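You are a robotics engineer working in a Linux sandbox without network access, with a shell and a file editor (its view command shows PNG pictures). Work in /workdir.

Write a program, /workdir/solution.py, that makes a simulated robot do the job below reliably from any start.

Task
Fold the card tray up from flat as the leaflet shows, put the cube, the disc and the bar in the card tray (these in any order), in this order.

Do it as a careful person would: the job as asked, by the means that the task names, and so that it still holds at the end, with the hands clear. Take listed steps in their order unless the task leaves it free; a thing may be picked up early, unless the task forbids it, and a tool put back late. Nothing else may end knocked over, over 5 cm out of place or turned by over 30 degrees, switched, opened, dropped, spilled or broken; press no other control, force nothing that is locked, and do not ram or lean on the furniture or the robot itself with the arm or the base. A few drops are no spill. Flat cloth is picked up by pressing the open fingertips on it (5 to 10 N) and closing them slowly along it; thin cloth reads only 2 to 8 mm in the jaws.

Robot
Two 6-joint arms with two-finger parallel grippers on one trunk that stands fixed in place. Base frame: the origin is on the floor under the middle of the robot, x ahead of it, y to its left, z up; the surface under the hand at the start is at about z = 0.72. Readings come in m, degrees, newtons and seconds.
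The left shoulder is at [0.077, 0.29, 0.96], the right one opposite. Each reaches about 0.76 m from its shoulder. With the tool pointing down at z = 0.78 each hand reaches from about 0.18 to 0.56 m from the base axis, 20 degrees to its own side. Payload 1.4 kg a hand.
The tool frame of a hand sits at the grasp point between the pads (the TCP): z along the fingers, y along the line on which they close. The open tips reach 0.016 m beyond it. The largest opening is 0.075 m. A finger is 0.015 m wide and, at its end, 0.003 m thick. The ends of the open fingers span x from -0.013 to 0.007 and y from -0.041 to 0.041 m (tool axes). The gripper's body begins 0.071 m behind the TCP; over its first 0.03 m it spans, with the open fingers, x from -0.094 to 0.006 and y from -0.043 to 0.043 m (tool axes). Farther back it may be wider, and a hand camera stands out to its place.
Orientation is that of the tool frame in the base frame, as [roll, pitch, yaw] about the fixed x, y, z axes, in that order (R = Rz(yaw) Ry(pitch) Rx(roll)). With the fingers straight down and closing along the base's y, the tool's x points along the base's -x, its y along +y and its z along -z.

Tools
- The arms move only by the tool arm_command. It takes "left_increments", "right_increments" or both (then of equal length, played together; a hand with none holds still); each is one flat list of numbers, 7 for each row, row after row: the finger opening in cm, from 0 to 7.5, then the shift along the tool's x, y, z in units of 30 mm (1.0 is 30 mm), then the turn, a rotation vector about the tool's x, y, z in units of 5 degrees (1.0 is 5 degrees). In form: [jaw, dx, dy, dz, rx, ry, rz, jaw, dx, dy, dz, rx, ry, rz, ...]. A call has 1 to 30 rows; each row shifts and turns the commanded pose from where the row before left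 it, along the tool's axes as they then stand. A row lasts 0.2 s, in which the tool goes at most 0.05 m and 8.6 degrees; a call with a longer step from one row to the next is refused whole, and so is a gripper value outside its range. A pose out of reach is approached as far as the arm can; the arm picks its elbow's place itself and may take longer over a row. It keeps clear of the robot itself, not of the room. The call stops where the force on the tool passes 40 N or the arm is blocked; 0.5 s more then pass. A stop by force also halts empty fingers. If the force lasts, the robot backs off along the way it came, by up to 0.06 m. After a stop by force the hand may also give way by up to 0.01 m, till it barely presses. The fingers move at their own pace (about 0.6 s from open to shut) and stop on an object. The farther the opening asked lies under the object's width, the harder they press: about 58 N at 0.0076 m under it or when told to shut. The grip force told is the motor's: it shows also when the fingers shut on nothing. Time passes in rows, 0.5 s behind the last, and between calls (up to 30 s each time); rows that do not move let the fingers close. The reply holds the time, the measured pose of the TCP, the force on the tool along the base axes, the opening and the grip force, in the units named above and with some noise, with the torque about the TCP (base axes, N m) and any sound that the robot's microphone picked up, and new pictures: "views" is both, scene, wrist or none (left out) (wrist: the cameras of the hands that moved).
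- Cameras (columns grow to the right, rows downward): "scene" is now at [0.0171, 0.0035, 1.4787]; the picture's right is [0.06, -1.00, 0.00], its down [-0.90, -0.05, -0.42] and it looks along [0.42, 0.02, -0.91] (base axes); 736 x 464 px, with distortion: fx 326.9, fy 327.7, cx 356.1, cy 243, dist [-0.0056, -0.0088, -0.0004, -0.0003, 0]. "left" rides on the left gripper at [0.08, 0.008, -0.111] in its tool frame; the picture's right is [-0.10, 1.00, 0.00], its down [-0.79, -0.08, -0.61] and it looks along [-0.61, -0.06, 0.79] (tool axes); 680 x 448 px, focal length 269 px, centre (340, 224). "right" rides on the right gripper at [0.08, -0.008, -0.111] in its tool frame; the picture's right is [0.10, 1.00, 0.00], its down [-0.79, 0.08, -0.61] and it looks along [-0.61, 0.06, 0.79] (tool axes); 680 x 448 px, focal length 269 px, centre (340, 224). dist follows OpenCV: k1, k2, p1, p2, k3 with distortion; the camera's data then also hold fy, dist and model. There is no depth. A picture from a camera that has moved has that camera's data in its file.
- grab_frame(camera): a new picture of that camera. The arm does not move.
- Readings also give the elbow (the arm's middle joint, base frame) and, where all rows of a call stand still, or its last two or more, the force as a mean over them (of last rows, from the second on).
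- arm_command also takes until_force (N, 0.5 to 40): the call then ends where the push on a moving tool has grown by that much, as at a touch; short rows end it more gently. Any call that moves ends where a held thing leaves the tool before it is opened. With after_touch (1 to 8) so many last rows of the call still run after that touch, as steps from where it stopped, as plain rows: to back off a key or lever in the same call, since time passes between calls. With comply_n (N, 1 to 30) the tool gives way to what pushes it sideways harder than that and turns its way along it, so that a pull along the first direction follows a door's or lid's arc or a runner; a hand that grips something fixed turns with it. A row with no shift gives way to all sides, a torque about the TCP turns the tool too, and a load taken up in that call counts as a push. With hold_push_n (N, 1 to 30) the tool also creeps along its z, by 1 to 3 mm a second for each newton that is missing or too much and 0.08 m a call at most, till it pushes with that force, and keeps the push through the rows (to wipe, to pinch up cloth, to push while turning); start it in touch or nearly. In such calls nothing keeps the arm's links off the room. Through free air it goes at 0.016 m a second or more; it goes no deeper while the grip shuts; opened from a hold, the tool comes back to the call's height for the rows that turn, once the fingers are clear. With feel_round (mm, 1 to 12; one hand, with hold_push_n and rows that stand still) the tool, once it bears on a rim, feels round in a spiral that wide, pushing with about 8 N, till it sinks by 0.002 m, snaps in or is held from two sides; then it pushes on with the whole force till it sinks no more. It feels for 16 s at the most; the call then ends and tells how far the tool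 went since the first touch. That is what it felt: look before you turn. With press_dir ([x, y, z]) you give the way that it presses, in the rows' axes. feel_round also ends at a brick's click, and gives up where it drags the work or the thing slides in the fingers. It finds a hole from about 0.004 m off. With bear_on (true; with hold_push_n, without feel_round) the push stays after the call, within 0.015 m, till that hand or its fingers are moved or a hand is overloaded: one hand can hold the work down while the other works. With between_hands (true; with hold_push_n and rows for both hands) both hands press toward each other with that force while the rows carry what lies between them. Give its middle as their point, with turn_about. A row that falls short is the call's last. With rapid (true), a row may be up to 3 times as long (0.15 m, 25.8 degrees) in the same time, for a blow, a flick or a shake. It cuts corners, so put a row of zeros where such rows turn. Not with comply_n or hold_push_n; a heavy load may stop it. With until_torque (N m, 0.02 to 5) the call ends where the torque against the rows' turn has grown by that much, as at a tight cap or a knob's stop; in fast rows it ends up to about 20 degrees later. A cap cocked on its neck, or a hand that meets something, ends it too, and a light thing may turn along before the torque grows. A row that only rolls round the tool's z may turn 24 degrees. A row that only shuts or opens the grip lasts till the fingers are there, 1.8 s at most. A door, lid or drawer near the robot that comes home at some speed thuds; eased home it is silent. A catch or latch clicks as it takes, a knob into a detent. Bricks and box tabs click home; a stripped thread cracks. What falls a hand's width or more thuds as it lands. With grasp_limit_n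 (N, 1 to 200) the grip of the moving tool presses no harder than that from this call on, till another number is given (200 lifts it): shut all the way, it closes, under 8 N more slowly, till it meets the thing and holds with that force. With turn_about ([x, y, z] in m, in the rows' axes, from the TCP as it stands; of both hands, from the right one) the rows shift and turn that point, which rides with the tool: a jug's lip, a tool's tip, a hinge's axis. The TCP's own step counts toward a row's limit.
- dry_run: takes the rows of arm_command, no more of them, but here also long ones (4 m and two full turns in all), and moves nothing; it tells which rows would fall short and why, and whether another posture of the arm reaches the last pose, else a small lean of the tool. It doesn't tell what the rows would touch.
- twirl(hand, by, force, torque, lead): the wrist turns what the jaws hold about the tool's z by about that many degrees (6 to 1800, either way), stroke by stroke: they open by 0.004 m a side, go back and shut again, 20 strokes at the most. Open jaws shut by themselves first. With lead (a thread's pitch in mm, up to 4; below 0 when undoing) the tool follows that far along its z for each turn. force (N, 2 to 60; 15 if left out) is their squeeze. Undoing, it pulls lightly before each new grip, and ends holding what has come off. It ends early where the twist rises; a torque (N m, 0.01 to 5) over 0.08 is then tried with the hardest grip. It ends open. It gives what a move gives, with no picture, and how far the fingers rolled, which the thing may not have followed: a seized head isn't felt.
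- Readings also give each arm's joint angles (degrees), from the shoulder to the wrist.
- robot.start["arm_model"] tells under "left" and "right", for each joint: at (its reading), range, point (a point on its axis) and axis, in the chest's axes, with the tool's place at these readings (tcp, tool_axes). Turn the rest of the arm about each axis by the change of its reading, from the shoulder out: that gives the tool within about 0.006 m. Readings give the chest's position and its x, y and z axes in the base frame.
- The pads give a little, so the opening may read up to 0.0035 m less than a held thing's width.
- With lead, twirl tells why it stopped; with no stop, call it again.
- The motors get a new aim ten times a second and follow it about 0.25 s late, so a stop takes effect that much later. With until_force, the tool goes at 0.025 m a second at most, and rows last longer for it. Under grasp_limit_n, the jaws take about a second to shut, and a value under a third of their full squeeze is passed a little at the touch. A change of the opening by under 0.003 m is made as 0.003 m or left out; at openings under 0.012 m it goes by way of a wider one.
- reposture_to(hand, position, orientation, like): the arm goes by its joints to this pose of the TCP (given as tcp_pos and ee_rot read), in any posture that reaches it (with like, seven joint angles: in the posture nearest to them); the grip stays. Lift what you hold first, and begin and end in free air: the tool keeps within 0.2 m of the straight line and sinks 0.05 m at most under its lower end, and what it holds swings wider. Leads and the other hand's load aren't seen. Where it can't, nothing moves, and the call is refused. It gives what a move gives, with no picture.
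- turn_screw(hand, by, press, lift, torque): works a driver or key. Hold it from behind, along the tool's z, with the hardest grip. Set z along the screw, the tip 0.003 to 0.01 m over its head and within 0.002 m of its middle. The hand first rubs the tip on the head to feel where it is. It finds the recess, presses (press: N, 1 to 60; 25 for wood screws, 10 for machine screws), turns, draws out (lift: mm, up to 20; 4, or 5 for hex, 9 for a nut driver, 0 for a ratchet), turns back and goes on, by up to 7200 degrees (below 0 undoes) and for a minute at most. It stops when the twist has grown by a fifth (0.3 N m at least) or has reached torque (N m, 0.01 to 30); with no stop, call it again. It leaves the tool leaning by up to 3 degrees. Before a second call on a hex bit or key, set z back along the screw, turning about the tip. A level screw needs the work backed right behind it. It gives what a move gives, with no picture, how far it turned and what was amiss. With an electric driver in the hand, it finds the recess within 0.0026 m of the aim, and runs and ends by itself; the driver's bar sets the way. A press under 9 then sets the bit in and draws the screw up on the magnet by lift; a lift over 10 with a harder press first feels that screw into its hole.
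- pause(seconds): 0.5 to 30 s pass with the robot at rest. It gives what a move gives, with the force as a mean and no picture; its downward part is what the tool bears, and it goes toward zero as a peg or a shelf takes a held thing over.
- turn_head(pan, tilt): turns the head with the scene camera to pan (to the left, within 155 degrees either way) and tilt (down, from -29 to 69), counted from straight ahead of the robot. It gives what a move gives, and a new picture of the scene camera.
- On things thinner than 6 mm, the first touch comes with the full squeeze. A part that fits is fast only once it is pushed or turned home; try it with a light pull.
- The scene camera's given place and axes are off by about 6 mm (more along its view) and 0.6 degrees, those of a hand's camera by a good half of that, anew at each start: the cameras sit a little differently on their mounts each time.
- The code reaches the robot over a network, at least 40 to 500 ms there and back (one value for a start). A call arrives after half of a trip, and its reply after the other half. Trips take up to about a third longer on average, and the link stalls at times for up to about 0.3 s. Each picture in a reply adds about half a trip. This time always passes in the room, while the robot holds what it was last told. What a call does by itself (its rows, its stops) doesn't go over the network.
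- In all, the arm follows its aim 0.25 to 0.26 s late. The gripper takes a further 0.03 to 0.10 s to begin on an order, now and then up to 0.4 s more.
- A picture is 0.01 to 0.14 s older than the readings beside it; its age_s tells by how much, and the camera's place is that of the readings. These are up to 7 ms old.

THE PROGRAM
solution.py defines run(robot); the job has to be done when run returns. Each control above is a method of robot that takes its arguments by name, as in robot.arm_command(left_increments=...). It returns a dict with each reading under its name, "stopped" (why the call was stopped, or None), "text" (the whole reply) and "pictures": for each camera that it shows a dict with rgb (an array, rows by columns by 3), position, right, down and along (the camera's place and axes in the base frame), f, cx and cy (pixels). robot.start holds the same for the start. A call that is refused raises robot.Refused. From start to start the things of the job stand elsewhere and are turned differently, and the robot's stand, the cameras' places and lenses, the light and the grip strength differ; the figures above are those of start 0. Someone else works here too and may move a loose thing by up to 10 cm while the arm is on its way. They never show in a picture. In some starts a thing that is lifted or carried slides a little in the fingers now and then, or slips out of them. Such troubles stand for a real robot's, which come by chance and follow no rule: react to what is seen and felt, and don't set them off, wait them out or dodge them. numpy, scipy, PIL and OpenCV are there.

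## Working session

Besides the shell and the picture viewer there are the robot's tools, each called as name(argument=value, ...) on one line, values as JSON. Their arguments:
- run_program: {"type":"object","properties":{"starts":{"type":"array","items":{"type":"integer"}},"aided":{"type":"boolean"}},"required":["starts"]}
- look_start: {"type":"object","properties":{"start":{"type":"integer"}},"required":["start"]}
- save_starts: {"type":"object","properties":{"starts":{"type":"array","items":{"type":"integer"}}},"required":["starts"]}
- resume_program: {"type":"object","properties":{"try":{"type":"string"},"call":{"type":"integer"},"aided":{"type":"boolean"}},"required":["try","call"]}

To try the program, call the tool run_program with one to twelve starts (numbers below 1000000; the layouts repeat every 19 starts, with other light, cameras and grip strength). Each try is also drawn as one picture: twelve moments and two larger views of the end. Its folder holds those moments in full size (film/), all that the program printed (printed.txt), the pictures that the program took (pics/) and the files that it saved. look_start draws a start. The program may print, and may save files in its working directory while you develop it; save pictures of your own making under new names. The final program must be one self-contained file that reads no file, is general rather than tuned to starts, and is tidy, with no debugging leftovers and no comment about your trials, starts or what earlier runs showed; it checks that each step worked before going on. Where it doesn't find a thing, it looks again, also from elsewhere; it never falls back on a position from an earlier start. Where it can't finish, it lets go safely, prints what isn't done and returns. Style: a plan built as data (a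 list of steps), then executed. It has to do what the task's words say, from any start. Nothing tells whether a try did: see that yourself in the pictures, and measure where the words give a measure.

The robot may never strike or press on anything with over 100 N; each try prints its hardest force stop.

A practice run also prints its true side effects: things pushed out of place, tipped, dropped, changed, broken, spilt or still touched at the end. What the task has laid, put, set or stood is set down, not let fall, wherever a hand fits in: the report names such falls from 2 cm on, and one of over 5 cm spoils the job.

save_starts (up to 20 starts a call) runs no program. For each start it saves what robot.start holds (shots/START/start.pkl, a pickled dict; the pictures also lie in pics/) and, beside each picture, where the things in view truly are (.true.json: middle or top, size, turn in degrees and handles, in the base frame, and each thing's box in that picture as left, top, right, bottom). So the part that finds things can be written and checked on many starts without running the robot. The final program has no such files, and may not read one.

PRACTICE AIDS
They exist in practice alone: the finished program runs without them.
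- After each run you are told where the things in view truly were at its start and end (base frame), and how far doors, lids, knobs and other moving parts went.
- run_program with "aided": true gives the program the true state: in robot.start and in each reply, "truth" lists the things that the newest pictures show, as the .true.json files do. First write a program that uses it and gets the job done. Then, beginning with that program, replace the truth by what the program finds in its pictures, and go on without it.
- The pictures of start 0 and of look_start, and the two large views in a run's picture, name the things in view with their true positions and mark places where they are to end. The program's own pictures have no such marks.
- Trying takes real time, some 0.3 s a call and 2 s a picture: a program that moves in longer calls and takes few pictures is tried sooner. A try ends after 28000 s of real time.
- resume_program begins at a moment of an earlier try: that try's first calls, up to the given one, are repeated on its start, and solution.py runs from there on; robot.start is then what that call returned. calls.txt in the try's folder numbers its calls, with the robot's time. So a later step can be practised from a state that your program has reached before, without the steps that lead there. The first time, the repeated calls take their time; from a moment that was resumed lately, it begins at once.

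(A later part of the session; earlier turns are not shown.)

View /workdir/tmp/a.png

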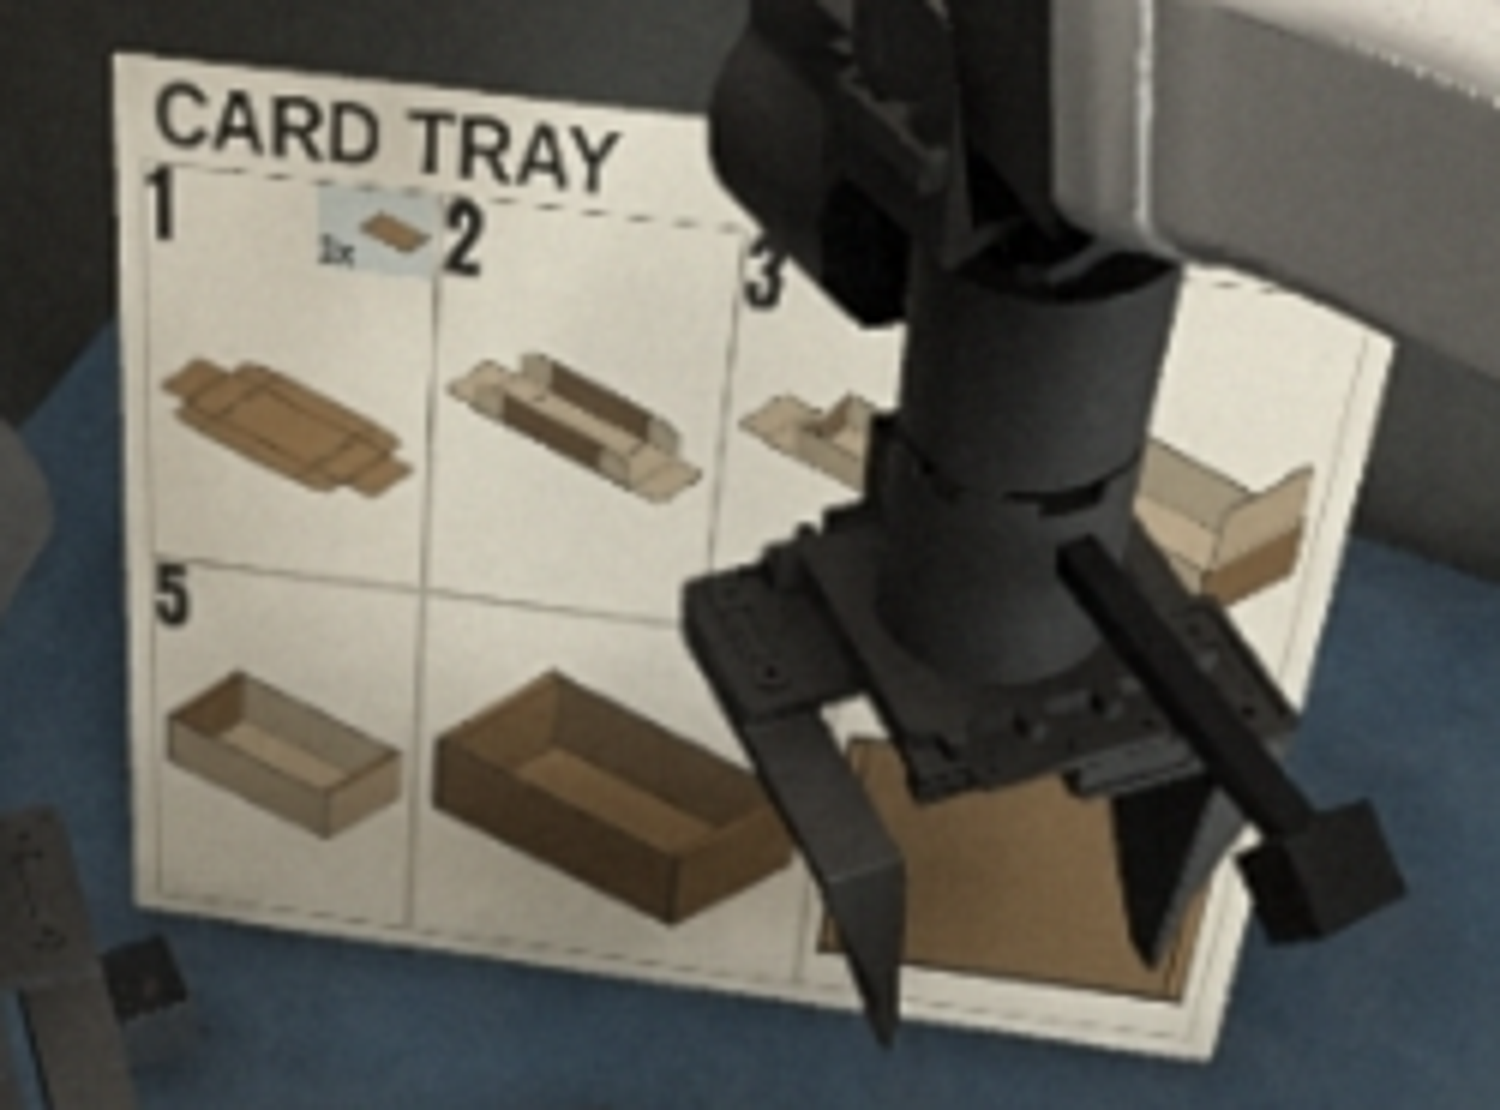

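```bash
mkdir -p /workdir/dev && cd /workdir/dev && cat > base.py <<'EOF'
import pickle
import numpy as np
from scipy.spatial.transform import Rotation as Rot

def rpy(a): return Rot.from_euler('xyz', a, degrees=True).as_matrix()
def rv(v): return Rot.from_rotvec(v).as_matrix()
def logr(R): return Rot.from_matrix(R).as_rotvec()
def Rz(d): return rv([0, 0, np.radians(d)])
def Ry(d): return rv([0, np.radians(d), 0])
def Rx(d): return rv([np.radians(d), 0, 0])
DOWN = np.diag([-1.0, 1.0, -1.0])

class Rec:
    def __init__(s, robot):
        s.r = robot; s.log = [('start', {}, robot.start)]; s.last = robot.start; s.Refused = robot.Refused
    def __call__(s, name, **kw):
        out = getattr(s.r, name)(**kw)
        s.log.append((name, kw, out))
        if 'left_tcp_pos' in out: s.last = out
        return out
    def pose(s, h):
        return np.array(s.last[h + '_tcp_pos']), rpy(s.last[h + '_ee_rot'])
    def save(s):
        pickle.dump(s.log, open('log.pkl', 'wb'))

def rows_between(p0, R0, p1, R1, jaw, step=0.03, turn=7.0, n=None):
    w = logr(R0.T @ R1)
    if n is None:
        n = max(1, int(np.ceil(max(np.linalg.norm(p1 - p0) / step, np.degrees(np.linalg.norm(w)) / turn))))
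    out = []
    for i in range(n):
        R = R0 @ rv(w * i / n)
        out.append([jaw * 100, *(R.T @ (p1 - p0) / n / 0.03), *(np.degrees(w) / n / 5)])
    return out

def flat(rows): return [float(x) for r in rows for x in r]
EOF
cat > e1.py <<'EOF'
def run(robot):
    c = Rec(robot)
    def show(tag):
        l = c.last
        print(tag, l['time_s'], 'stopped', l['stopped'])
        for h in ('left', 'right'):
            print('  ', h, l[h + '_tcp_pos'], l[h + '_ee_rot'], l[h + '_ft_force'], l[h + '_joint angles'])
    cmd = {h: c.pose(h) for h in ('left', 'right')}
    def go(h, p, R, jaw=0.075, **kw):
        rows = rows_between(*cmd[h], np.array(p), R, jaw)
        while rows:
            o = c('arm_command', **{h + '_increments': flat(rows[:30])}, **kw); rows = rows[30:]
        cmd[h] = (np.array(p), R)
        show(f'go {h} {p}')
        return o
    try:
        for i in range(2):
            c('arm_command', left_increments=[7.5,0,0,0,0,0,0]); show('zero')
        go('left', [0.30, 0.35, 0.95], DOWN)
        for i in range(2):
            c('arm_command', left_increments=[7.5,0,0,0,0,0,0]); show('zero')
        o = go('right', [0.25, -0.42, 0.95], DOWN)
        print(o['text'])
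        o = c('turn_head', pan=-20, tilt=50)
        print(o['text'])
        go('right', [0.36, -0.15, 0.90], Rz(-25) @ Ry(-25) @ DOWN, views='wrist')
        go('right', [0.33, -0.14, 0.85], DOWN, views='wrist')
        go('right', [0.33, -0.14, 0.80], DOWN, jaw=0.0, views='wrist')
        go('left', [0.33, 0.10, 0.85], Rz(-90) @ Ry(-20) @ DOWN, views='both')
        go('right', [0.33, -0.14, 0.80], Rz(60) @ DOWN, jaw=0.0, views='wrist')
        c('grab_frame', camera='left')
    finally:
        c.save()
EOF
cat base.py e1.py > ../solution.py
```

```text
(no output)
```

run_program(starts=[7], aided=true)

```text
start 7: the program ran to its end; ended at 21 s after 13 calls; force stops 0; side effects: none; picture: runs/002_start7/film.png
truly, at the start (base frame, m): card tray middle [0.305, -0.135, 0.721], turned -102.0 degrees; cube middle [0.416, 0.142, 0.736], turned -155.0 degrees; card tray inside top [0.308, -0.136, 0.723], turned -102.0 degrees; disc middle [0.509, 0.099, 0.73], turned 11.0 degrees; bar middle [0.584, 0.133, 0.729], turned 64.0 degrees; card tray left inner wall middle [0.343, 0.045, 0.721], turned to 0.0 degrees (shut 90.0, open 0.0); card tray left wall top middle [0.336, 0.017, 0.721], turned to 0.0 degrees (shut 90.0, open 0.0); card tray left outer wall middle [0.33, -0.013, 0.721], turned to 0.0 degrees (shut 90.0, open 0.0); card tray back wall middle [0.391, -0.153, 0.721], turned to 0.0 degrees (shut 90.0, open 0.0); card tray front wall middle [0.218, -0.117, 0.721], turned to 0.0 degrees (shut 90.0, open 0.0); card tray left front ear middle [0.245, 0.002, 0.721], turned to 0.0 degrees (shut 90.0, open 0.0); card tray left back ear middle [0.415, -0.033, 0.721], turned to 0.0 degrees (shut 90.0, open 0.0); card tray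 right outer wall middle [0.279, -0.257, 0.721], turned to 0.0 degrees (shut 90.0, open 0.0); card tray right back ear middle [0.364, -0.272, 0.721], turned to 0.0 degrees (shut 90.0, open 0.0); card tray right front ear middle [0.194, -0.236, 0.721], turned to 0.0 degrees (shut 90.0, open 0.0); card tray right wall top middle [0.273, -0.286, 0.721], turned to 0.0 degrees (shut 90.0, open 0.0)
truly, at the end (base frame, m): card tray middle [0.305, -0.135, 0.721], turned -102.0 degrees; cube middle [0.416, 0.142, 0.736], turned -155.0 degrees; card tray inside top [0.308, -0.136, 0.723], turned -102.0 degrees; disc middle [0.509, 0.099, 0.73], turned 11.0 degrees; card tray back wall middle [0.391, -0.153, 0.721], turned to 0.0 degrees (shut 90.0, open 0.0); card tray front wall middle [0.218, -0.117, 0.721], turned to 0.0 degrees (shut 90.0, open 0.0); card tray right outer wall middle [0.279, -0.257, 0.721], turned to 0.0 degrees (shut 90.0, open 0.0); card tray left inner wall middle [0.343, 0.045, 0.721], turned to 0.0 degrees (shut 90.0, open 0.0); card tray right back ear middle [0.364, -0.272, 0.721], turned to 0.0 degrees (shut 90.0, open 0.0); card tray left wall top middle [0.336, 0.017, 0.721], turned to 0.0 degrees (shut 90.0, open 0.0); card tray left outer wall middle [0.33, -0.013, 0.721], turned to 0.0 degrees (shut 90.0, open 0.0); card tray left back ear middle [0.415, -0.033, 0.721], turned to 0.0 degrees (shut 90.0, open 0.0); card tray right wall top middle [0.273, -0.286, 0.721], turned to 0.0 degrees (shut 90.0, open 0.0); card tray right front ear middle [0.194, -0.236, 0.721], turned to 0.0 degrees (shut 90.0, open 0.0); card tray left front ear middle [0.245, 0.002, 0.721], turned to 0.0 degrees (shut 90.0, open 0.0); card tray right inner wall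 middle [0.266, -0.315, 0.721], turned to 0.0 degrees (shut 90.0, open 0.0)
truly, parts that move: card tray left inner wall turns from 90 (shut) to 0 (open) degrees: 0 at the start, 0 to 0 on the way, 0 at the end; card tray left wall top turns from 90 (shut) to 0 (open) degrees: 0 at the start, 0 to 0 on the way, 0 at the end; card tray left outer wall turns from 90 (shut) to 0 (open) degrees: 0 at the start, 0 to 0 on the way, 0 at the end; card tray back wall turns from 90 (shut) to 0 (open) degrees: 0 at the start, 0 to 0 on the way, 0 at the end; card tray front wall turns from 90 (shut) to 0 (open) degrees: 0 at the start, 0 to 0 on the way, 0 at the end; card tray left front ear turns from 90 (shut) to 0 (open) degrees: 0 at the start, 0 to 0 on the way, 0 at the end; card tray left back ear turns from 90 (shut) to 0 (open) degrees: 0 at the start, 0 to 0 on the way, 0 at the end; card tray right outer wall turns from 90 (shut) to 0 (open) degrees: 0 at the start, 0 to 0 on the way, 0 at the end
t_torque: [0.04, 0.05, -0.07]
right_gripper_width: 0.075
right_grip_force: 0.2
right_joint angles: [-26.9, -1.8, 0.0, 113.1, 69.2, 90.5, -25.7]
right_elbow: [0.07, -0.305, 1.2238]
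right joints allow a turn about the tool's z of: [160.0, -90.0]
chest position: [-0.0002, 0.0001, 0.96]
chest axes: [[1.0, 0.0, 0.0], [0.0, 1.0, 0.0], [0.0, 0.0, 1.0]]
head pan, tilt: [-10.1, 65.4]
time_s: 9.3
left_tcp_pos: [0.3015, 0.3502, 0.9496]
left_ee_rot: [179.5, 0.2, -179.5]
left_ft_force: [2.2, -0.1, -0.8]
left_wrist_torque: [0.08, -0.05, 0.07]
left_gripper_width: 0.075
left_grip_force: 0.0
left_joint angles: [-9.8, 4.1, 0.0, 107.2, 68.4, 90.5, -9.3]
left_elbow: [0.0979, 0.3071, 1.2229]
right_tcp_pos: [0.2471, -0.4194, 0.9509]
right_ee_rot: [-179.8, -0.6, 179.7]
right_ft_force: [-3.3, 2.0, -1.8]
right_wrist_torque: [-0.02, 0.05, -0.04]
right_gripper_width: 0.075
right_grip_force: 0.2
right_joint angles: [-27.1, -1.8, 0.0, 113.1, 69.1, 90.5, -26.8]
right_elbow: [0.0709, -0.305, 1.224]
chest position: [-0.0002, 0.0001, 0.96]
chest axes: [[1.0, 0.0, 0.0], [0.0, 1.0, 0.0], [0.0, 0.0, 1.0]]
head pan, tilt: [-19.9, 50.1]
go right [0.36, -0.15, 0.9] 11.9 stopped None
   left [0.3014, 0.3502, 0.9496] [179.5, 0.2, -179.5] [2.3, 0.0, -0.2] [-9.8, 4.1, 0.0, 107.2, 68.4, 90.5, -9.3]
   right [0.355, -0.1496, 0.8991] [-179.5, 23.6, 156.8] [-3.9, -1.7, -0.9] [30.8, 8.5, 0.0, 113.8, 43.7, 109.2, 51.7]
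go right [0.33, -0.14, 0.85] 13.8 stopped None
   left [0.3013, 0.3506, 0.9495] [179.5, 0.2, -179.5] [1.8, -1.2, 0.2] [-9.9, 4.1, 0.0, 107.3, 68.4, 90.5, -9.4]
   right [0.3336, -0.1404, 0.8497] [-179.4, 1.0, 178.9] [-5.4, -2.4, 0.4] [27.0, 23.6, 0.0, 106.2, 49.5, 91.0, 28.1]
go right [0.33, -0.14, 0.8] 14.8 stopped None
   left [0.3013, 0.3506, 0.9495] [179.5, 0.2, -179.5] [2.4, -0.3, 0.2] [-9.9, 4.1, 0.0, 107.3, 68.4, 90.5, -9.4]
   right [0.327, -0.1423, 0.8021] [-179.0, -0.6, 179.6] [-0.7, 0.5, 2.1] [27.1, 29.2, 0.0, 110.7, 41.1, 90.6, 27.5]
go left [0.33, 0.1, 0.85] 18.3 stopped None
   left [0.3273, 0.1041, 0.8493] [-179.3, 18.8, 91.7] [-3.0, 2.2, 0.5] [34.4, 15.5, 0.0, 116.9, 36.9, 74.5, -52.5]
   right [0.3303, -0.1409, 0.8006] [-179.5, 0.2, 179.6] [-0.8, 0.3, 1.6] [27.1, 29.2, 0.0, 110.8, 40.0, 90.6, 27.5]
go right [0.33, -0.14, 0.8] 20.8 stopped None
   left [0.3287, 0.1027, 0.8494] [-179.7, 19.1, 90.9] [-3.0, 2.4, 1.5] [34.4, 15.6, 0.0, 116.8, 36.6, 74.3, -53.2]
   right [0.3291, -0.1426, 0.7985] [180.0, -0.7, -121.6] [4.5, 2.5, -2.9] [33.9, 29.9, 0.0, 110.5, 40.2, 90.3, -24.5]
```

```bash
cd /workdir/runs/002_start7; ls -R . | head -60; head -30 printed.txt; cat calls.txt | cut -c1-200
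```

```text
.:
calls.txt
film
film.png
log.pkl
pics
printed.txt
solution.py

./film:
00_0s.png
01_0s.png
02_5s.png
03_5s.png
04_9s.png
05_9s.png
06_15s.png
07_15s.png
08_18s.png
09_18s.png
10_21s.png
11_21s.png

./pics:
000_left.json
000_left.png
000_right.json
000_right.png
000_scene.json
000_scene.png
008_scene.json
008_scene.png
009_right.json
009_right.png
010_right.json
010_right.png
011_right.json
011_right.png
013_left.json
013_left.png
013_scene.json
013_scene.png
014_right.json
014_right.png
015_left.json
015_left.png
zero 0.8 stopped None
   left [0.3626, 0.1614, 0.932] [179.9, 0.6, 179.4] [-0.6, -0.5, -0.7] [22.0, 22.5, 0.0, 88.4, 68.6, 90.3, 21.4]
   right [0.3182, -0.1072, 0.9823] [-180.0, 0.5, -179.5] [0.0, -0.4, -0.3] [32.7, 18.8, 0.0, 82.1, 78.7, 90.3, 32.2]
zero 1.6 stopped None
   left [0.3626, 0.1614, 0.932] [179.9, 0.6, 179.4] [-0.4, 0.6, -0.5] [22.0, 22.5, 0.0, 88.4, 68.6, 90.3, 21.4]
   right [0.3182, -0.1072, 0.9823] [-180.0, 0.5, -179.5] [-0.8, 1.0, -0.2] [32.7, 18.8, 0.0, 82.1, 78.7, 90.3, 32.2]
go left [0.3, 0.35, 0.95] 3.6 stopped None
   left [0.3023, 0.3495, 0.9494] [179.5, 0.4, -178.7] [4.6, 0.6, 0.6] [-9.7, 4.1, 0.0, 107.2, 68.2, 90.5, -8.4]
   right [0.3181, -0.1071, 0.9823] [-180.0, 0.5, -179.5] [-0.7, -0.6, 0.3] [32.7, 18.8, 0.0, 82.1, 78.7, 90.3, 32.2]
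zero 4.4 stopped None
   left [0.3017, 0.3503, 0.9495] [179.5, 0.2, -179.5] [3.6, 0.5, 0.0] [-9.8, 4.1, 0.0, 107.2, 68.3, 90.5, -9.3]
   right [0.3182, -0.1071, 0.9823] [-180.0, 0.5, -179.5] [-1.5, -1.3, -0.5] [32.7, 18.8, 0.0, 82.1, 78.7, 90.3, 32.2]
zero 5.2 stopped None
   left [0.3017, 0.3503, 0.9496] [179.5, 0.2, -179.5] [2.4, -0.9, 0.7] [-9.8, 4.1, 0.0, 107.2, 68.3, 90.5, -9.3]
   right [0.3182, -0.1071, 0.9823] [-180.0, 0.5, -179.5] [-1.3, -1.7, -0.7] [32.7, 18.8, 0.0, 82.1, 78.7, 90.3, 32.2]
go right [0.25, -0.42, 0.95] 8.0 stopped None
   left [0.3015, 0.3502, 0.9496] [179.5, 0.2, -179.5] [2.1, 0.1, 0.1] [-9.8, 4.1, 0.0, 107.2, 68.4, 90.5, -9.3]
   right [0.247, -0.4178, 0.9512] [-179.8, -0.6, 178.7] [-3.7, 1.3, -2.0] [-26.9, -1.8, 0.0, 113.1, 69.2, 90.5, -25.7]
time_s: 8.0
left_tcp_pos: [0.3015, 0.3502, 0.9496]
left_ee_rot: [179.5, 0.2, -179.5]
left_ft_force: [2.1, 0.1, 0.1]
left_wrist_torque: [0.05, -0.04, 0.05]
left_gripper_width: 0.075
left_grip_force: 0.1
left_joint angles: [-9.8, 4.1, 0.0, 107.2, 68.4, 90.5, -9.3]
left_elbow: [0.0979, 0.3071, 1.2229]
right_tcp_pos: [0.247, -0.4178, 0.9512]
right_ee_rot: [-179.8, -0.6, 178.7]
right_ft_force: [-3.7, 1.3, -2.0]
1 0.8 s arm_command
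2 1.6 s arm_command
3 3.6 s arm_command
4 4.4 s arm_command
5 5.2 s arm_command
6 8.0 s arm_command
7 9.3 s turn_head
8 11.9 s arm_command
9 13.8 s arm_command
10 14.8 s arm_command
11 18.3 s arm_command
12 20.8 s arm_command
13 21.1 s grab_frame
```

```bash
cd /workdir/dev; cat > mont.py <<'EOF'
import sys
from PIL import Image, ImageDraw
def mont(files, out, cols=2, scale=1.0, crop=None):
    ims=[]
    for f in files:
        im=Image.open(f).convert('RGB')
        if crop: im=im.crop(crop)
        im=im.resize((int(im.width*scale),int(im.height*scale)),Image.LANCZOS)
        ImageDraw.Draw(im).text((4,4),f.split('/')[-1],fill=(255,255,0)); ims.append(im)
    w=max(i.width for i in ims); h=max(i.height for i in ims)
    W=Image.new('RGB',(w*cols,h*((len(ims)+cols-1)//cols)))
    for j,im in enumerate(ims): W.paste(im,((j%cols)*w,(j//cols)*h))
    W.save(out)
if __name__=='__main__':
    import argparse
    a=argparse.ArgumentParser(); a.add_argument('files',nargs='+'); a.add_argument('-c',type=int,default=2); a.add_argument('-s',type=float,default=1); a.add_argument('-o',default='/workdir/tmp/a.png'); a.add_argument('--crop',default=None)
    a=a.parse_args(); mont(a.files,a.o,a.c,a.s,tuple(map(int,a.crop.split(','))) if a.crop else None)
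EOF
cd ../runs/002_start7/pics; python3 /workdir/dev/mont.py 008_scene.png 009_right.png 010_right.png 011_right.png 013_left.png 015_left.png
```

```text
(no output)
```

View /workdir/tmp/a.png

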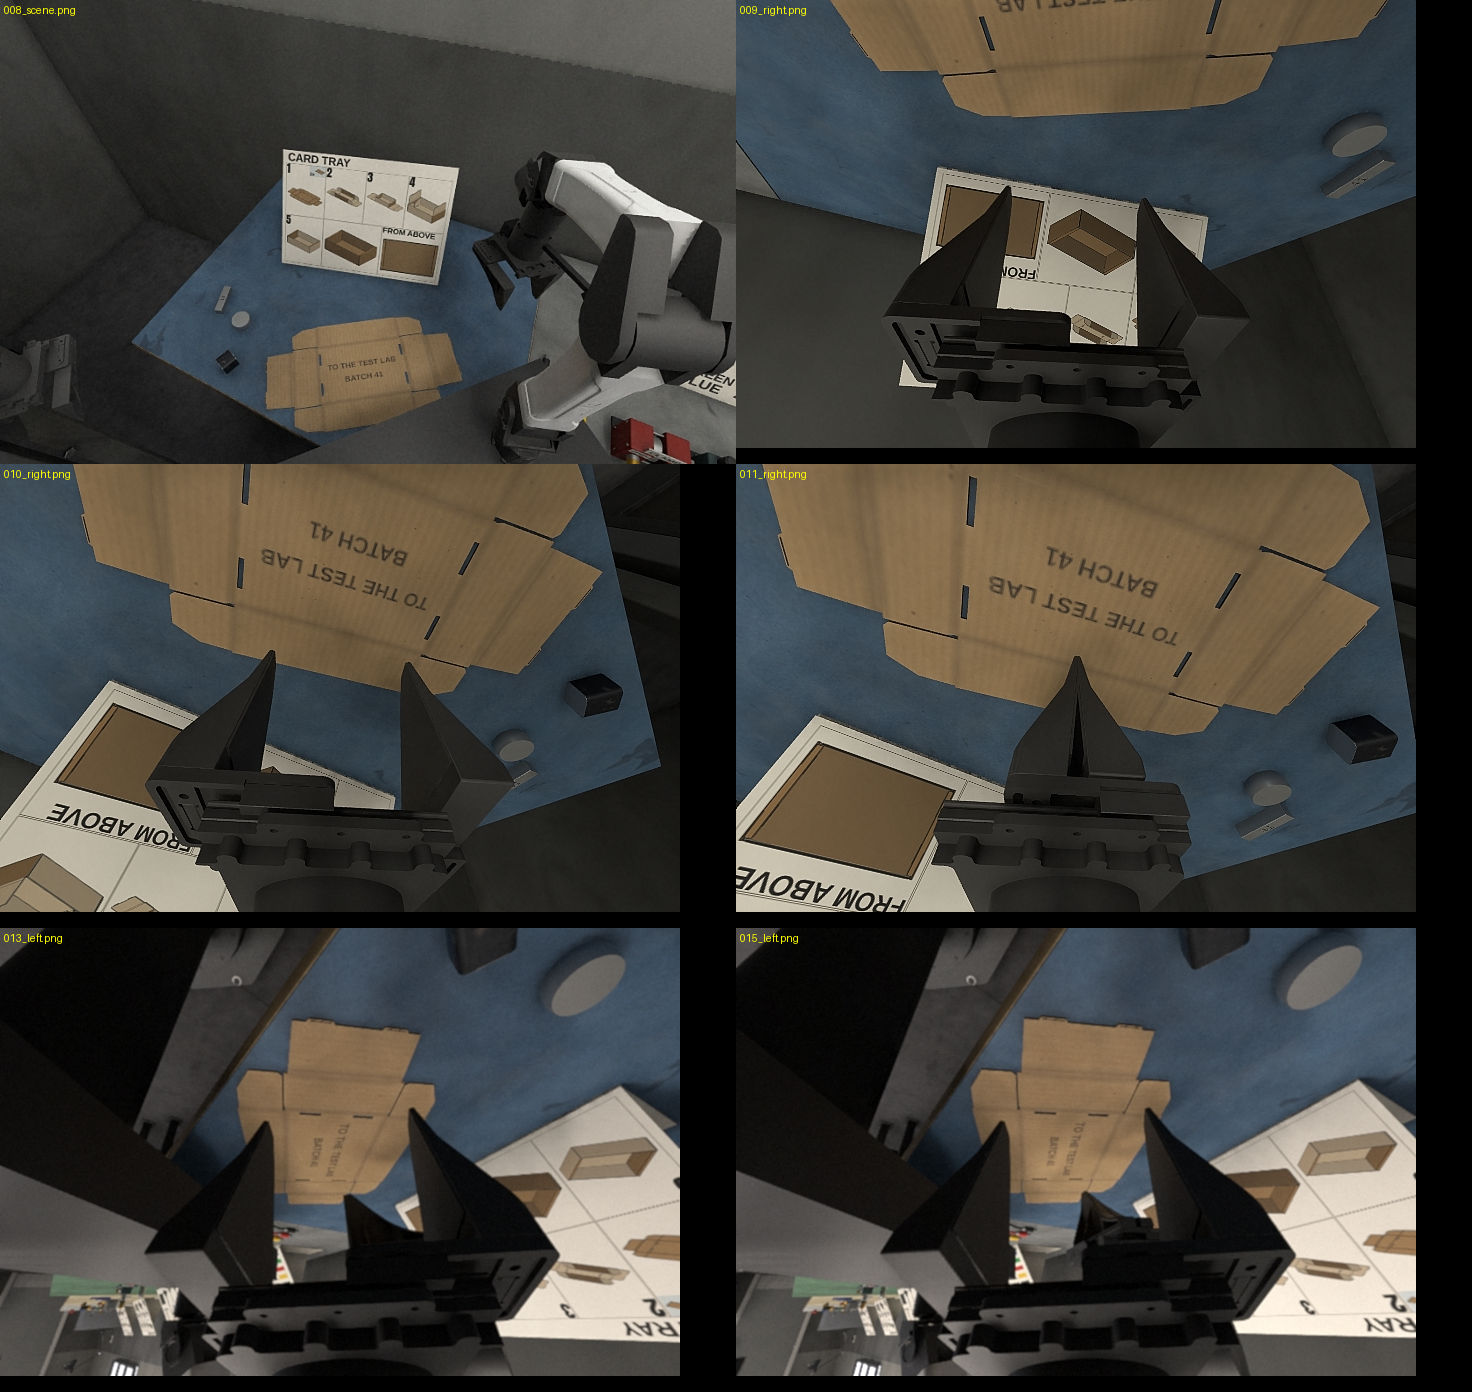

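View /workdir/runs/002_start7/film.png

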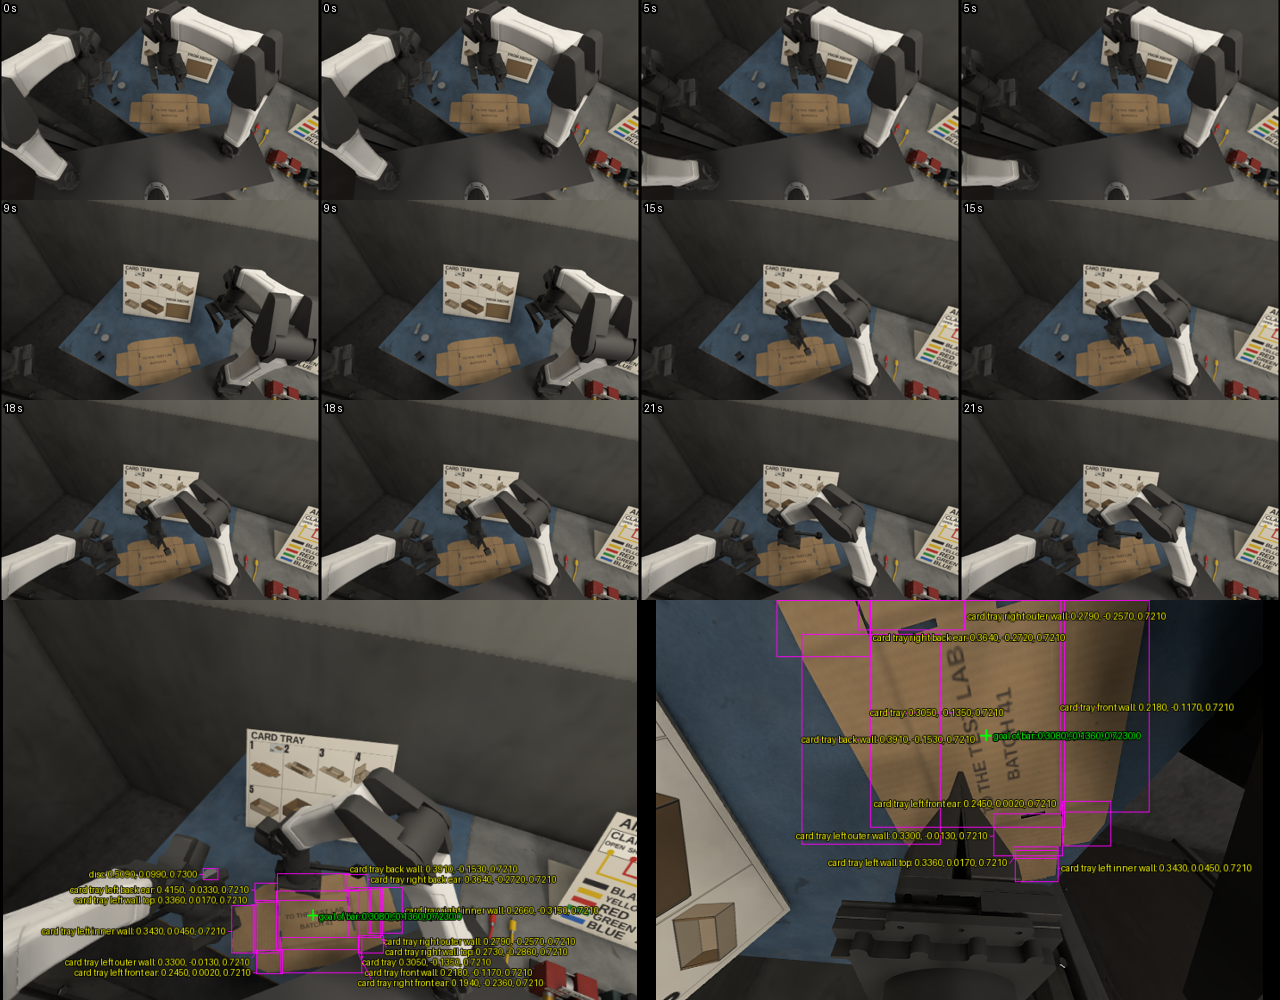

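```bash
cd /workdir/dev; cat > geo1.py <<'EOF'
import json,pickle,numpy as np,collections
acc=collections.defaultdict(list)
for i in range(19):
    T={}
    for c in ['scene','left','right']:
        for t in json.load(open(f'../shots/{i}/pics/000_{c}.true.json'))['things']: T[t['name']]=t
    c=np.array(T['card tray']['centre']); a=np.radians(T['card tray']['yaw']); R=np.array([[np.cos(a),-np.sin(a),0],[np.sin(a),np.cos(a),0],[0,0,1]])
    for n,t in T.items():
        if 'pivot' in t:
            k=' '.join(w for w in n.split()[2:] if w not in('left','right','front','back'))
            acc[k+' c'].append(np.abs(R.T@(np.array(t['centre'])-c))[:2]); acc[k+' p'].append(np.abs(R.T@(np.array(t['pivot'])-c))[:2])
            for h in t.get('handles',[]): acc[k+' h'].append(np.abs(R.T@(np.array(h)-c))[:2])
    d=pickle.load(open(f'../shots/{i}/start.pkl','rb'))
    print(i,d['chest position'],d['left_tcp_pos'],d['right_tcp_pos'],d['head pan, tilt'],[ (k,round(p['f']),p['cx'],p['cy'],p['rgb'].shape[:2],'dist' in p) for k,p in d['pictures'].items()], d['arm_model']['left']['point'][0])
for k,v in acc.items(): print(k,len(v),np.round(np.mean(v,0)*1000,2),np.round(np.std(v,0)*1000,2))
EOF
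python3 geo1.py
cat > rect.py <<'EOF'
import cv2,numpy as np,pickle
log=pickle.load(open('../runs/002_start7/log.pkl','rb'))
def proj(p,P):
    d=P-p['position']; z=d@p['along']; x=d@p['right']/z; y=d@p['down']/z
    if 'dist' in p:
        k1,k2,p1,p2,k3=p['dist']; r=x*x+y*y; g=1+k1*r+k2*r*r+k3*r**3
        x,y=x*g+2*p1*x*y+p2*(r+2*x*x),y*g+p1*(r+2*y*y)+2*p2*x*y
    return np.stack([p['f']*x+p['cx'],p.get('fy',p['f'])*y+p['cy']],-1)
a=np.radians(-102);R=np.array([[np.cos(a),-np.sin(a),0],[np.sin(a),np.cos(a),0],[0,0,1]])
X,Y=np.meshgrid(np.arange(-0.26,0.26,0.0008),np.arange(0.16,-0.16,-0.0008))
P=np.stack([X,Y,0*X],-1)@R.T+[0.305,-0.135,0.723]
out=[]
for n,kw,o in log:
    for k,p in o.get('pictures',{}).items():
        if n=='start' and k=='scene': continue
        uv=proj(p,P).astype(np.float32)
        out.append(cv2.remap(p['rgb'],uv[...,0],uv[...,1],cv2.INTER_CUBIC))
out=out[:6]
cv2.imwrite('../tmp/a.png',np.vstack([np.hstack(out[i:i+2]) for i in (0,2,4)])[...,::-1])
print([t['name'] for t in log[8][2]['truth']] if isinstance(log[8][2]['truth'],list) else log[8][2]['truth'].keys())
EOF
python3 rect.py
```

```text
0 [0.0001, 0.0001, 0.96] [0.3031, 0.1397, 0.9904] [0.3204, -0.0945, 0.932] [3.2, 64.9] [('scene', 327, 356.1, 243.0, (464, 736), True), ('right', 269, 340.0, 224.0, (448, 680), False), ('left', 269, 340.0, 224.0, (448, 680), False)] [0.06, 0.3, -0.0409]
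1 [-0.0, 0.0, 0.9601] [0.3303, 0.058, 0.9322] [0.3176, -0.2353, 0.9658] [-18.8, 62.8] [('scene', 392, 356.1, 243.0, (464, 736), True), ('right', 269, 340.0, 224.0, (448, 680), False), ('left', 269, 340.0, 224.0, (448, 680), False)] [0.06, 0.3, -0.0409]
2 [0.0002, -0.0, 0.9601] [0.3178, 0.1035, 0.9321] [0.2919, -0.1627, 0.9836] [-9.4, 53.9] [('scene', 313, 356.1, 243.0, (464, 736), True), ('right', 269, 340.0, 224.0, (448, 680), False), ('left', 269, 340.0, 224.0, (448, 680), False)] [0.06, 0.3, -0.0409]
3 [-0.0002, 0.0001, 0.9602] [0.32, 0.1023, 0.932] [0.3898, -0.2109, 0.9319] [-12.1, 58.0] [('scene', 385, 356.1, 243.0, (464, 736), True), ('right', 269, 340.0, 224.0, (448, 680), False), ('left', 269, 340.0, 224.0, (448, 680), False)] [0.06, 0.3, -0.0409]
4 [-0.0, 0.0001, 0.96] [0.3012, 0.1497, 0.9742] [0.294, -0.1596, 1.0064] [-2.5, 64.2] [('scene', 345, 356.1, 243.0, (464, 736), True), ('right', 269, 340.0, 224.0, (448, 680), False), ('left', 269, 340.0, 224.0, (448, 680), False)] [0.06, 0.3, -0.0409]
5 [0.0001, -0.0001, 0.9602] [0.3099, 0.1228, 0.954] [0.2994, -0.1479, 0.9952] [-3.6, 61.5] [('scene', 381, 356.1, 243.0, (464, 736), True), ('right', 269, 340.0, 224.0, (448, 680), False), ('left', 269, 340.0, 224.0, (448, 680), False)] [0.06, 0.3, -0.0409]
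6 [0.0001, -0.0001, 0.96] [0.3319, 0.2186, 0.9314] [0.3176, -0.1042, 0.9321] [-4.1, 61.6] [('scene', 334, 356.1, 243.0, (464, 736), True), ('right', 269, 340.0, 224.0, (448, 680), False), ('left', 269, 340.0, 224.0, (448, 680), False)] [0.06, 0.3, -0.0409]
7 [-0.0002, 0.0001, 0.96] [0.3625, 0.1615, 0.9319] [0.3181, -0.1071, 0.9822] [-10.1, 65.4] [('scene', 357, 356.1, 243.0, (464, 736), True), ('right', 269, 340.0, 224.0, (448, 680), False), ('left', 269, 340.0, 224.0, (448, 680), False)] [0.06, 0.3, -0.0409]
8 [-0.0, 0.0001, 0.9599] [0.2737, 0.0233, 0.9318] [0.3191, -0.2781, 0.9316] [-26.5, 56.8] [('scene', 389, 356.1, 243.0, (464, 736), True), ('right', 269, 340.0, 224.0, (448, 680), False), ('left', 269, 340.0, 224.0, (448, 680), False)] [0.06, 0.3, -0.0409]
9 [0.0, 0.0, 0.9599] [0.2707, 0.0332, 0.9945] [0.3643, -0.2101, 0.9584] [-18.9, 51.2] [('scene', 405, 356.1, 243.0, (464, 736), True), ('right', 269, 340.0, 224.0, (448, 680), False), ('left', 269, 340.0, 224.0, (448, 680), False)] [0.06, 0.3, -0.0409]
10 [-0.0001, -0.0, 0.96] [0.3113, 0.1246, 0.9951] [0.2999, -0.1475, 1.0187] [-2.4, 59.0] [('scene', 364, 356.1, 243.0, (464, 736), True), ('right', 269, 340.0, 224.0, (448, 680), False), ('left', 269, 340.0, 224.0, (448, 680), False)] [0.06, 0.3, -0.0409]
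11 [0.0001, -0.0001, 0.96] [0.2951, 0.1609, 0.9992] [0.2683, -0.0597, 0.9621] [0.4, 61.1] [('scene', 314, 356.1, 243.0, (464, 736), True), ('right', 269, 340.0, 224.0, (448, 680), False), ('left', 269, 340.0, 224.0, (448, 680), False)] [0.06, 0.3, -0.0409]
12 [0.0, -0.0, 0.9599] [0.3232, 0.0896, 0.9315] [0.346, -0.1906, 0.9317] [-23.8, 60.2] [('scene', 391, 356.1, 243.0, (464, 736), True), ('right', 269, 340.0, 224.0, (448, 680), False), ('left', 269, 340.0, 224.0, (448, 680), False)] [0.06, 0.3, -0.0409]
13 [-0.0001, 0.0001, 0.96] [0.3637, 0.1573, 0.932] [0.294, -0.1596, 1.0137] [0.9, 61.3] [('scene', 386, 356.1, 243.0, (464, 736), True), ('right', 269, 340.0, 224.0, (448, 680), False), ('left', 269, 340.0, 224.0, (448, 680), False)] [0.06, 0.3, -0.0409]
14 [0.0, 0.0002, 0.9601] [0.2682, 0.0583, 0.9814] [0.3772, -0.2843, 0.932] [-2.2, 60.5] [('scene', 334, 356.1, 243.0, (464, 736), True), ('right', 269, 340.0, 224.0, (448, 680), False), ('left', 269, 340.0, 224.0, (448, 680), False)] [0.06, 0.3, -0.0409]
15 [-0.0, -0.0001, 0.96] [0.3216, 0.0891, 0.9323] [0.3027, -0.1416, 0.9958] [-7.0, 60.0] [('scene', 345, 356.1, 243.0, (464, 736), True), ('right', 269, 340.0, 224.0, (448, 680), False), ('left', 269, 340.0, 224.0, (448, 680), False)] [0.06, 0.3, -0.0409]
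16 [0.0001, 0.0001, 0.96] [0.3177, 0.104, 0.9645] [0.2556, -0.0967, 1.0089] [-8.0, 57.4] [('scene', 394, 356.1, 243.0, (464, 736), True), ('right', 269, 340.0, 224.0, (448, 680), False), ('left', 269, 340.0, 224.0, (448, 680), False)] [0.06, 0.3, -0.0409]
17 [-0.0001, -0.0001, 0.96] [0.322, 0.095, 0.9691] [0.3407, -0.1996, 0.9817] [-3.3, 67.3] [('scene', 317, 356.1, 243.0, (464, 736), True), ('right', 269, 340.0, 224.0, (448, 680), False), ('left', 269, 340.0, 224.0, (448, 680), False)] [0.06, 0.3, -0.0409]
18 [0.0002, 0.0001, 0.9601] [0.3489, 0.1894, 0.9314] [0.37, -0.1393, 0.9321] [15.2, 64.0] [('scene', 379, 356.1, 243.0, (464, 736), True), ('right', 269, 340.0, 224.0, (448, 680), False), ('left', 269, 340.0, 224.0, (448, 680), False)] [0.06, 0.3, -0.0409]
wall c 38 [ 0.53 88.22] [0.35 0.4 ]
wall p 38 [ 0.36 61.52] [0.33 0.4 ]
outer wall c 38 [124.98   0.68] [0.37 0.45]
outer wall p 38 [98.32  0.49] [0.42 0.32]
ear c 67 [122.05  86.73] [0.57 0.76]
ear p 67 [94.87 88.72] [0.61 0.61]
ear h 67 [144.33  82.76] [0.59 0.85]
wall top c 36 [154.88   0.7 ] [0.42 0.49]
wall top p 36 [151.29   0.83] [0.4 0.5]
inner wall c 26 [184.19   0.73] [0.45 0.6 ]
inner wall p 26 [158.15   0.8 ] [0.33 0.49]
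inner wall h 26 [202.38   1.  ] [0.37 0.55]
['card tray', 'cube', 'card tray inside', 'disc', 'bar', 'card tray back wall', 'card tray right back ear', 'card tray right outer wall', 'card tray left back ear', 'card tray front wall', 'card tray left outer wall', 'card tray right wall top', 'card tray left wall top', 'card tray right front ear', 'card tray right inner wall', 'card tray left front ear']
```

View /workdir/tmp/a.png

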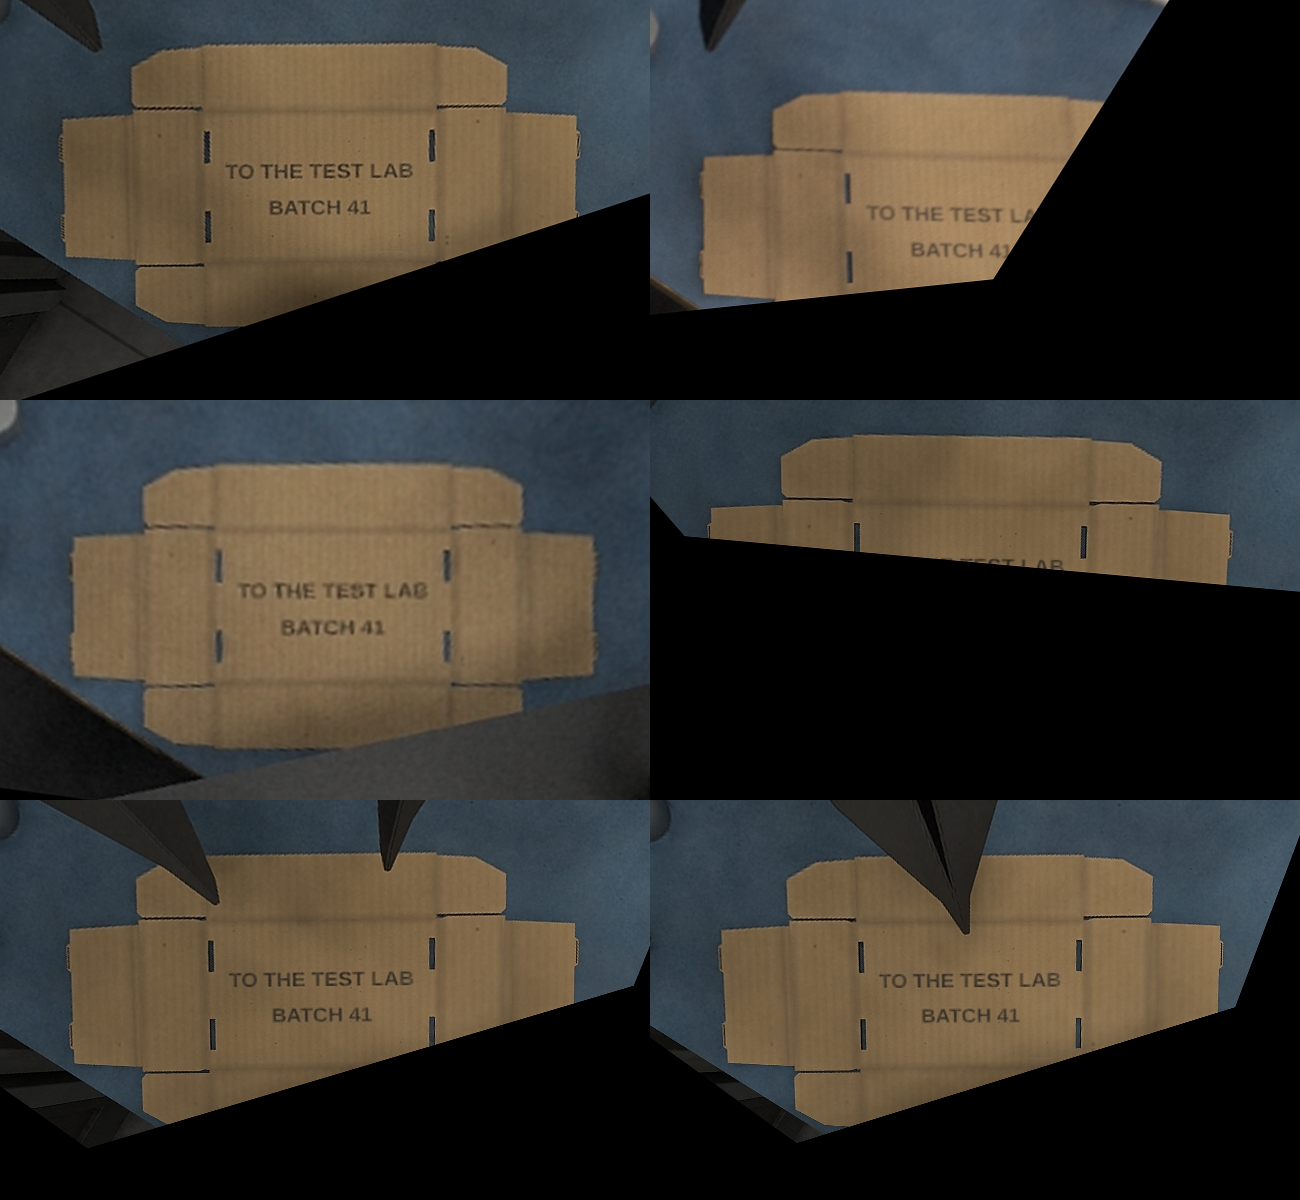

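```bash
cd /workdir/dev; cat > rect2.py <<'EOF'
exec(open('rect.py').read().split("a=np.radians")[0])
p=[o['pictures']['right'] for n,kw,o in log if 'right' in o.get('pictures',{})][3]
a=np.radians(-102);R=np.array([[np.cos(a),-np.sin(a),0],[np.sin(a),np.cos(a),0],[0,0,1]])
s=0.0002
X,Y=np.meshgrid(np.arange(-0.23,0.02,s),np.arange(0.13,-0.09,-s))
P=np.stack([X,Y,0*X],-1)@R.T+[0.305,-0.135,0.723]
uv=proj(p,P).astype(np.float32)
im=cv2.remap(p['rgb'],uv[...,0],uv[...,1],cv2.INTER_CUBIC)
im=np.clip(im*1.5,0,255).astype(np.uint8)
cv2.imwrite('../tmp/a.png',im[...,::-1])
EOF
python3 rect2.py
```

```text
(no output)
```

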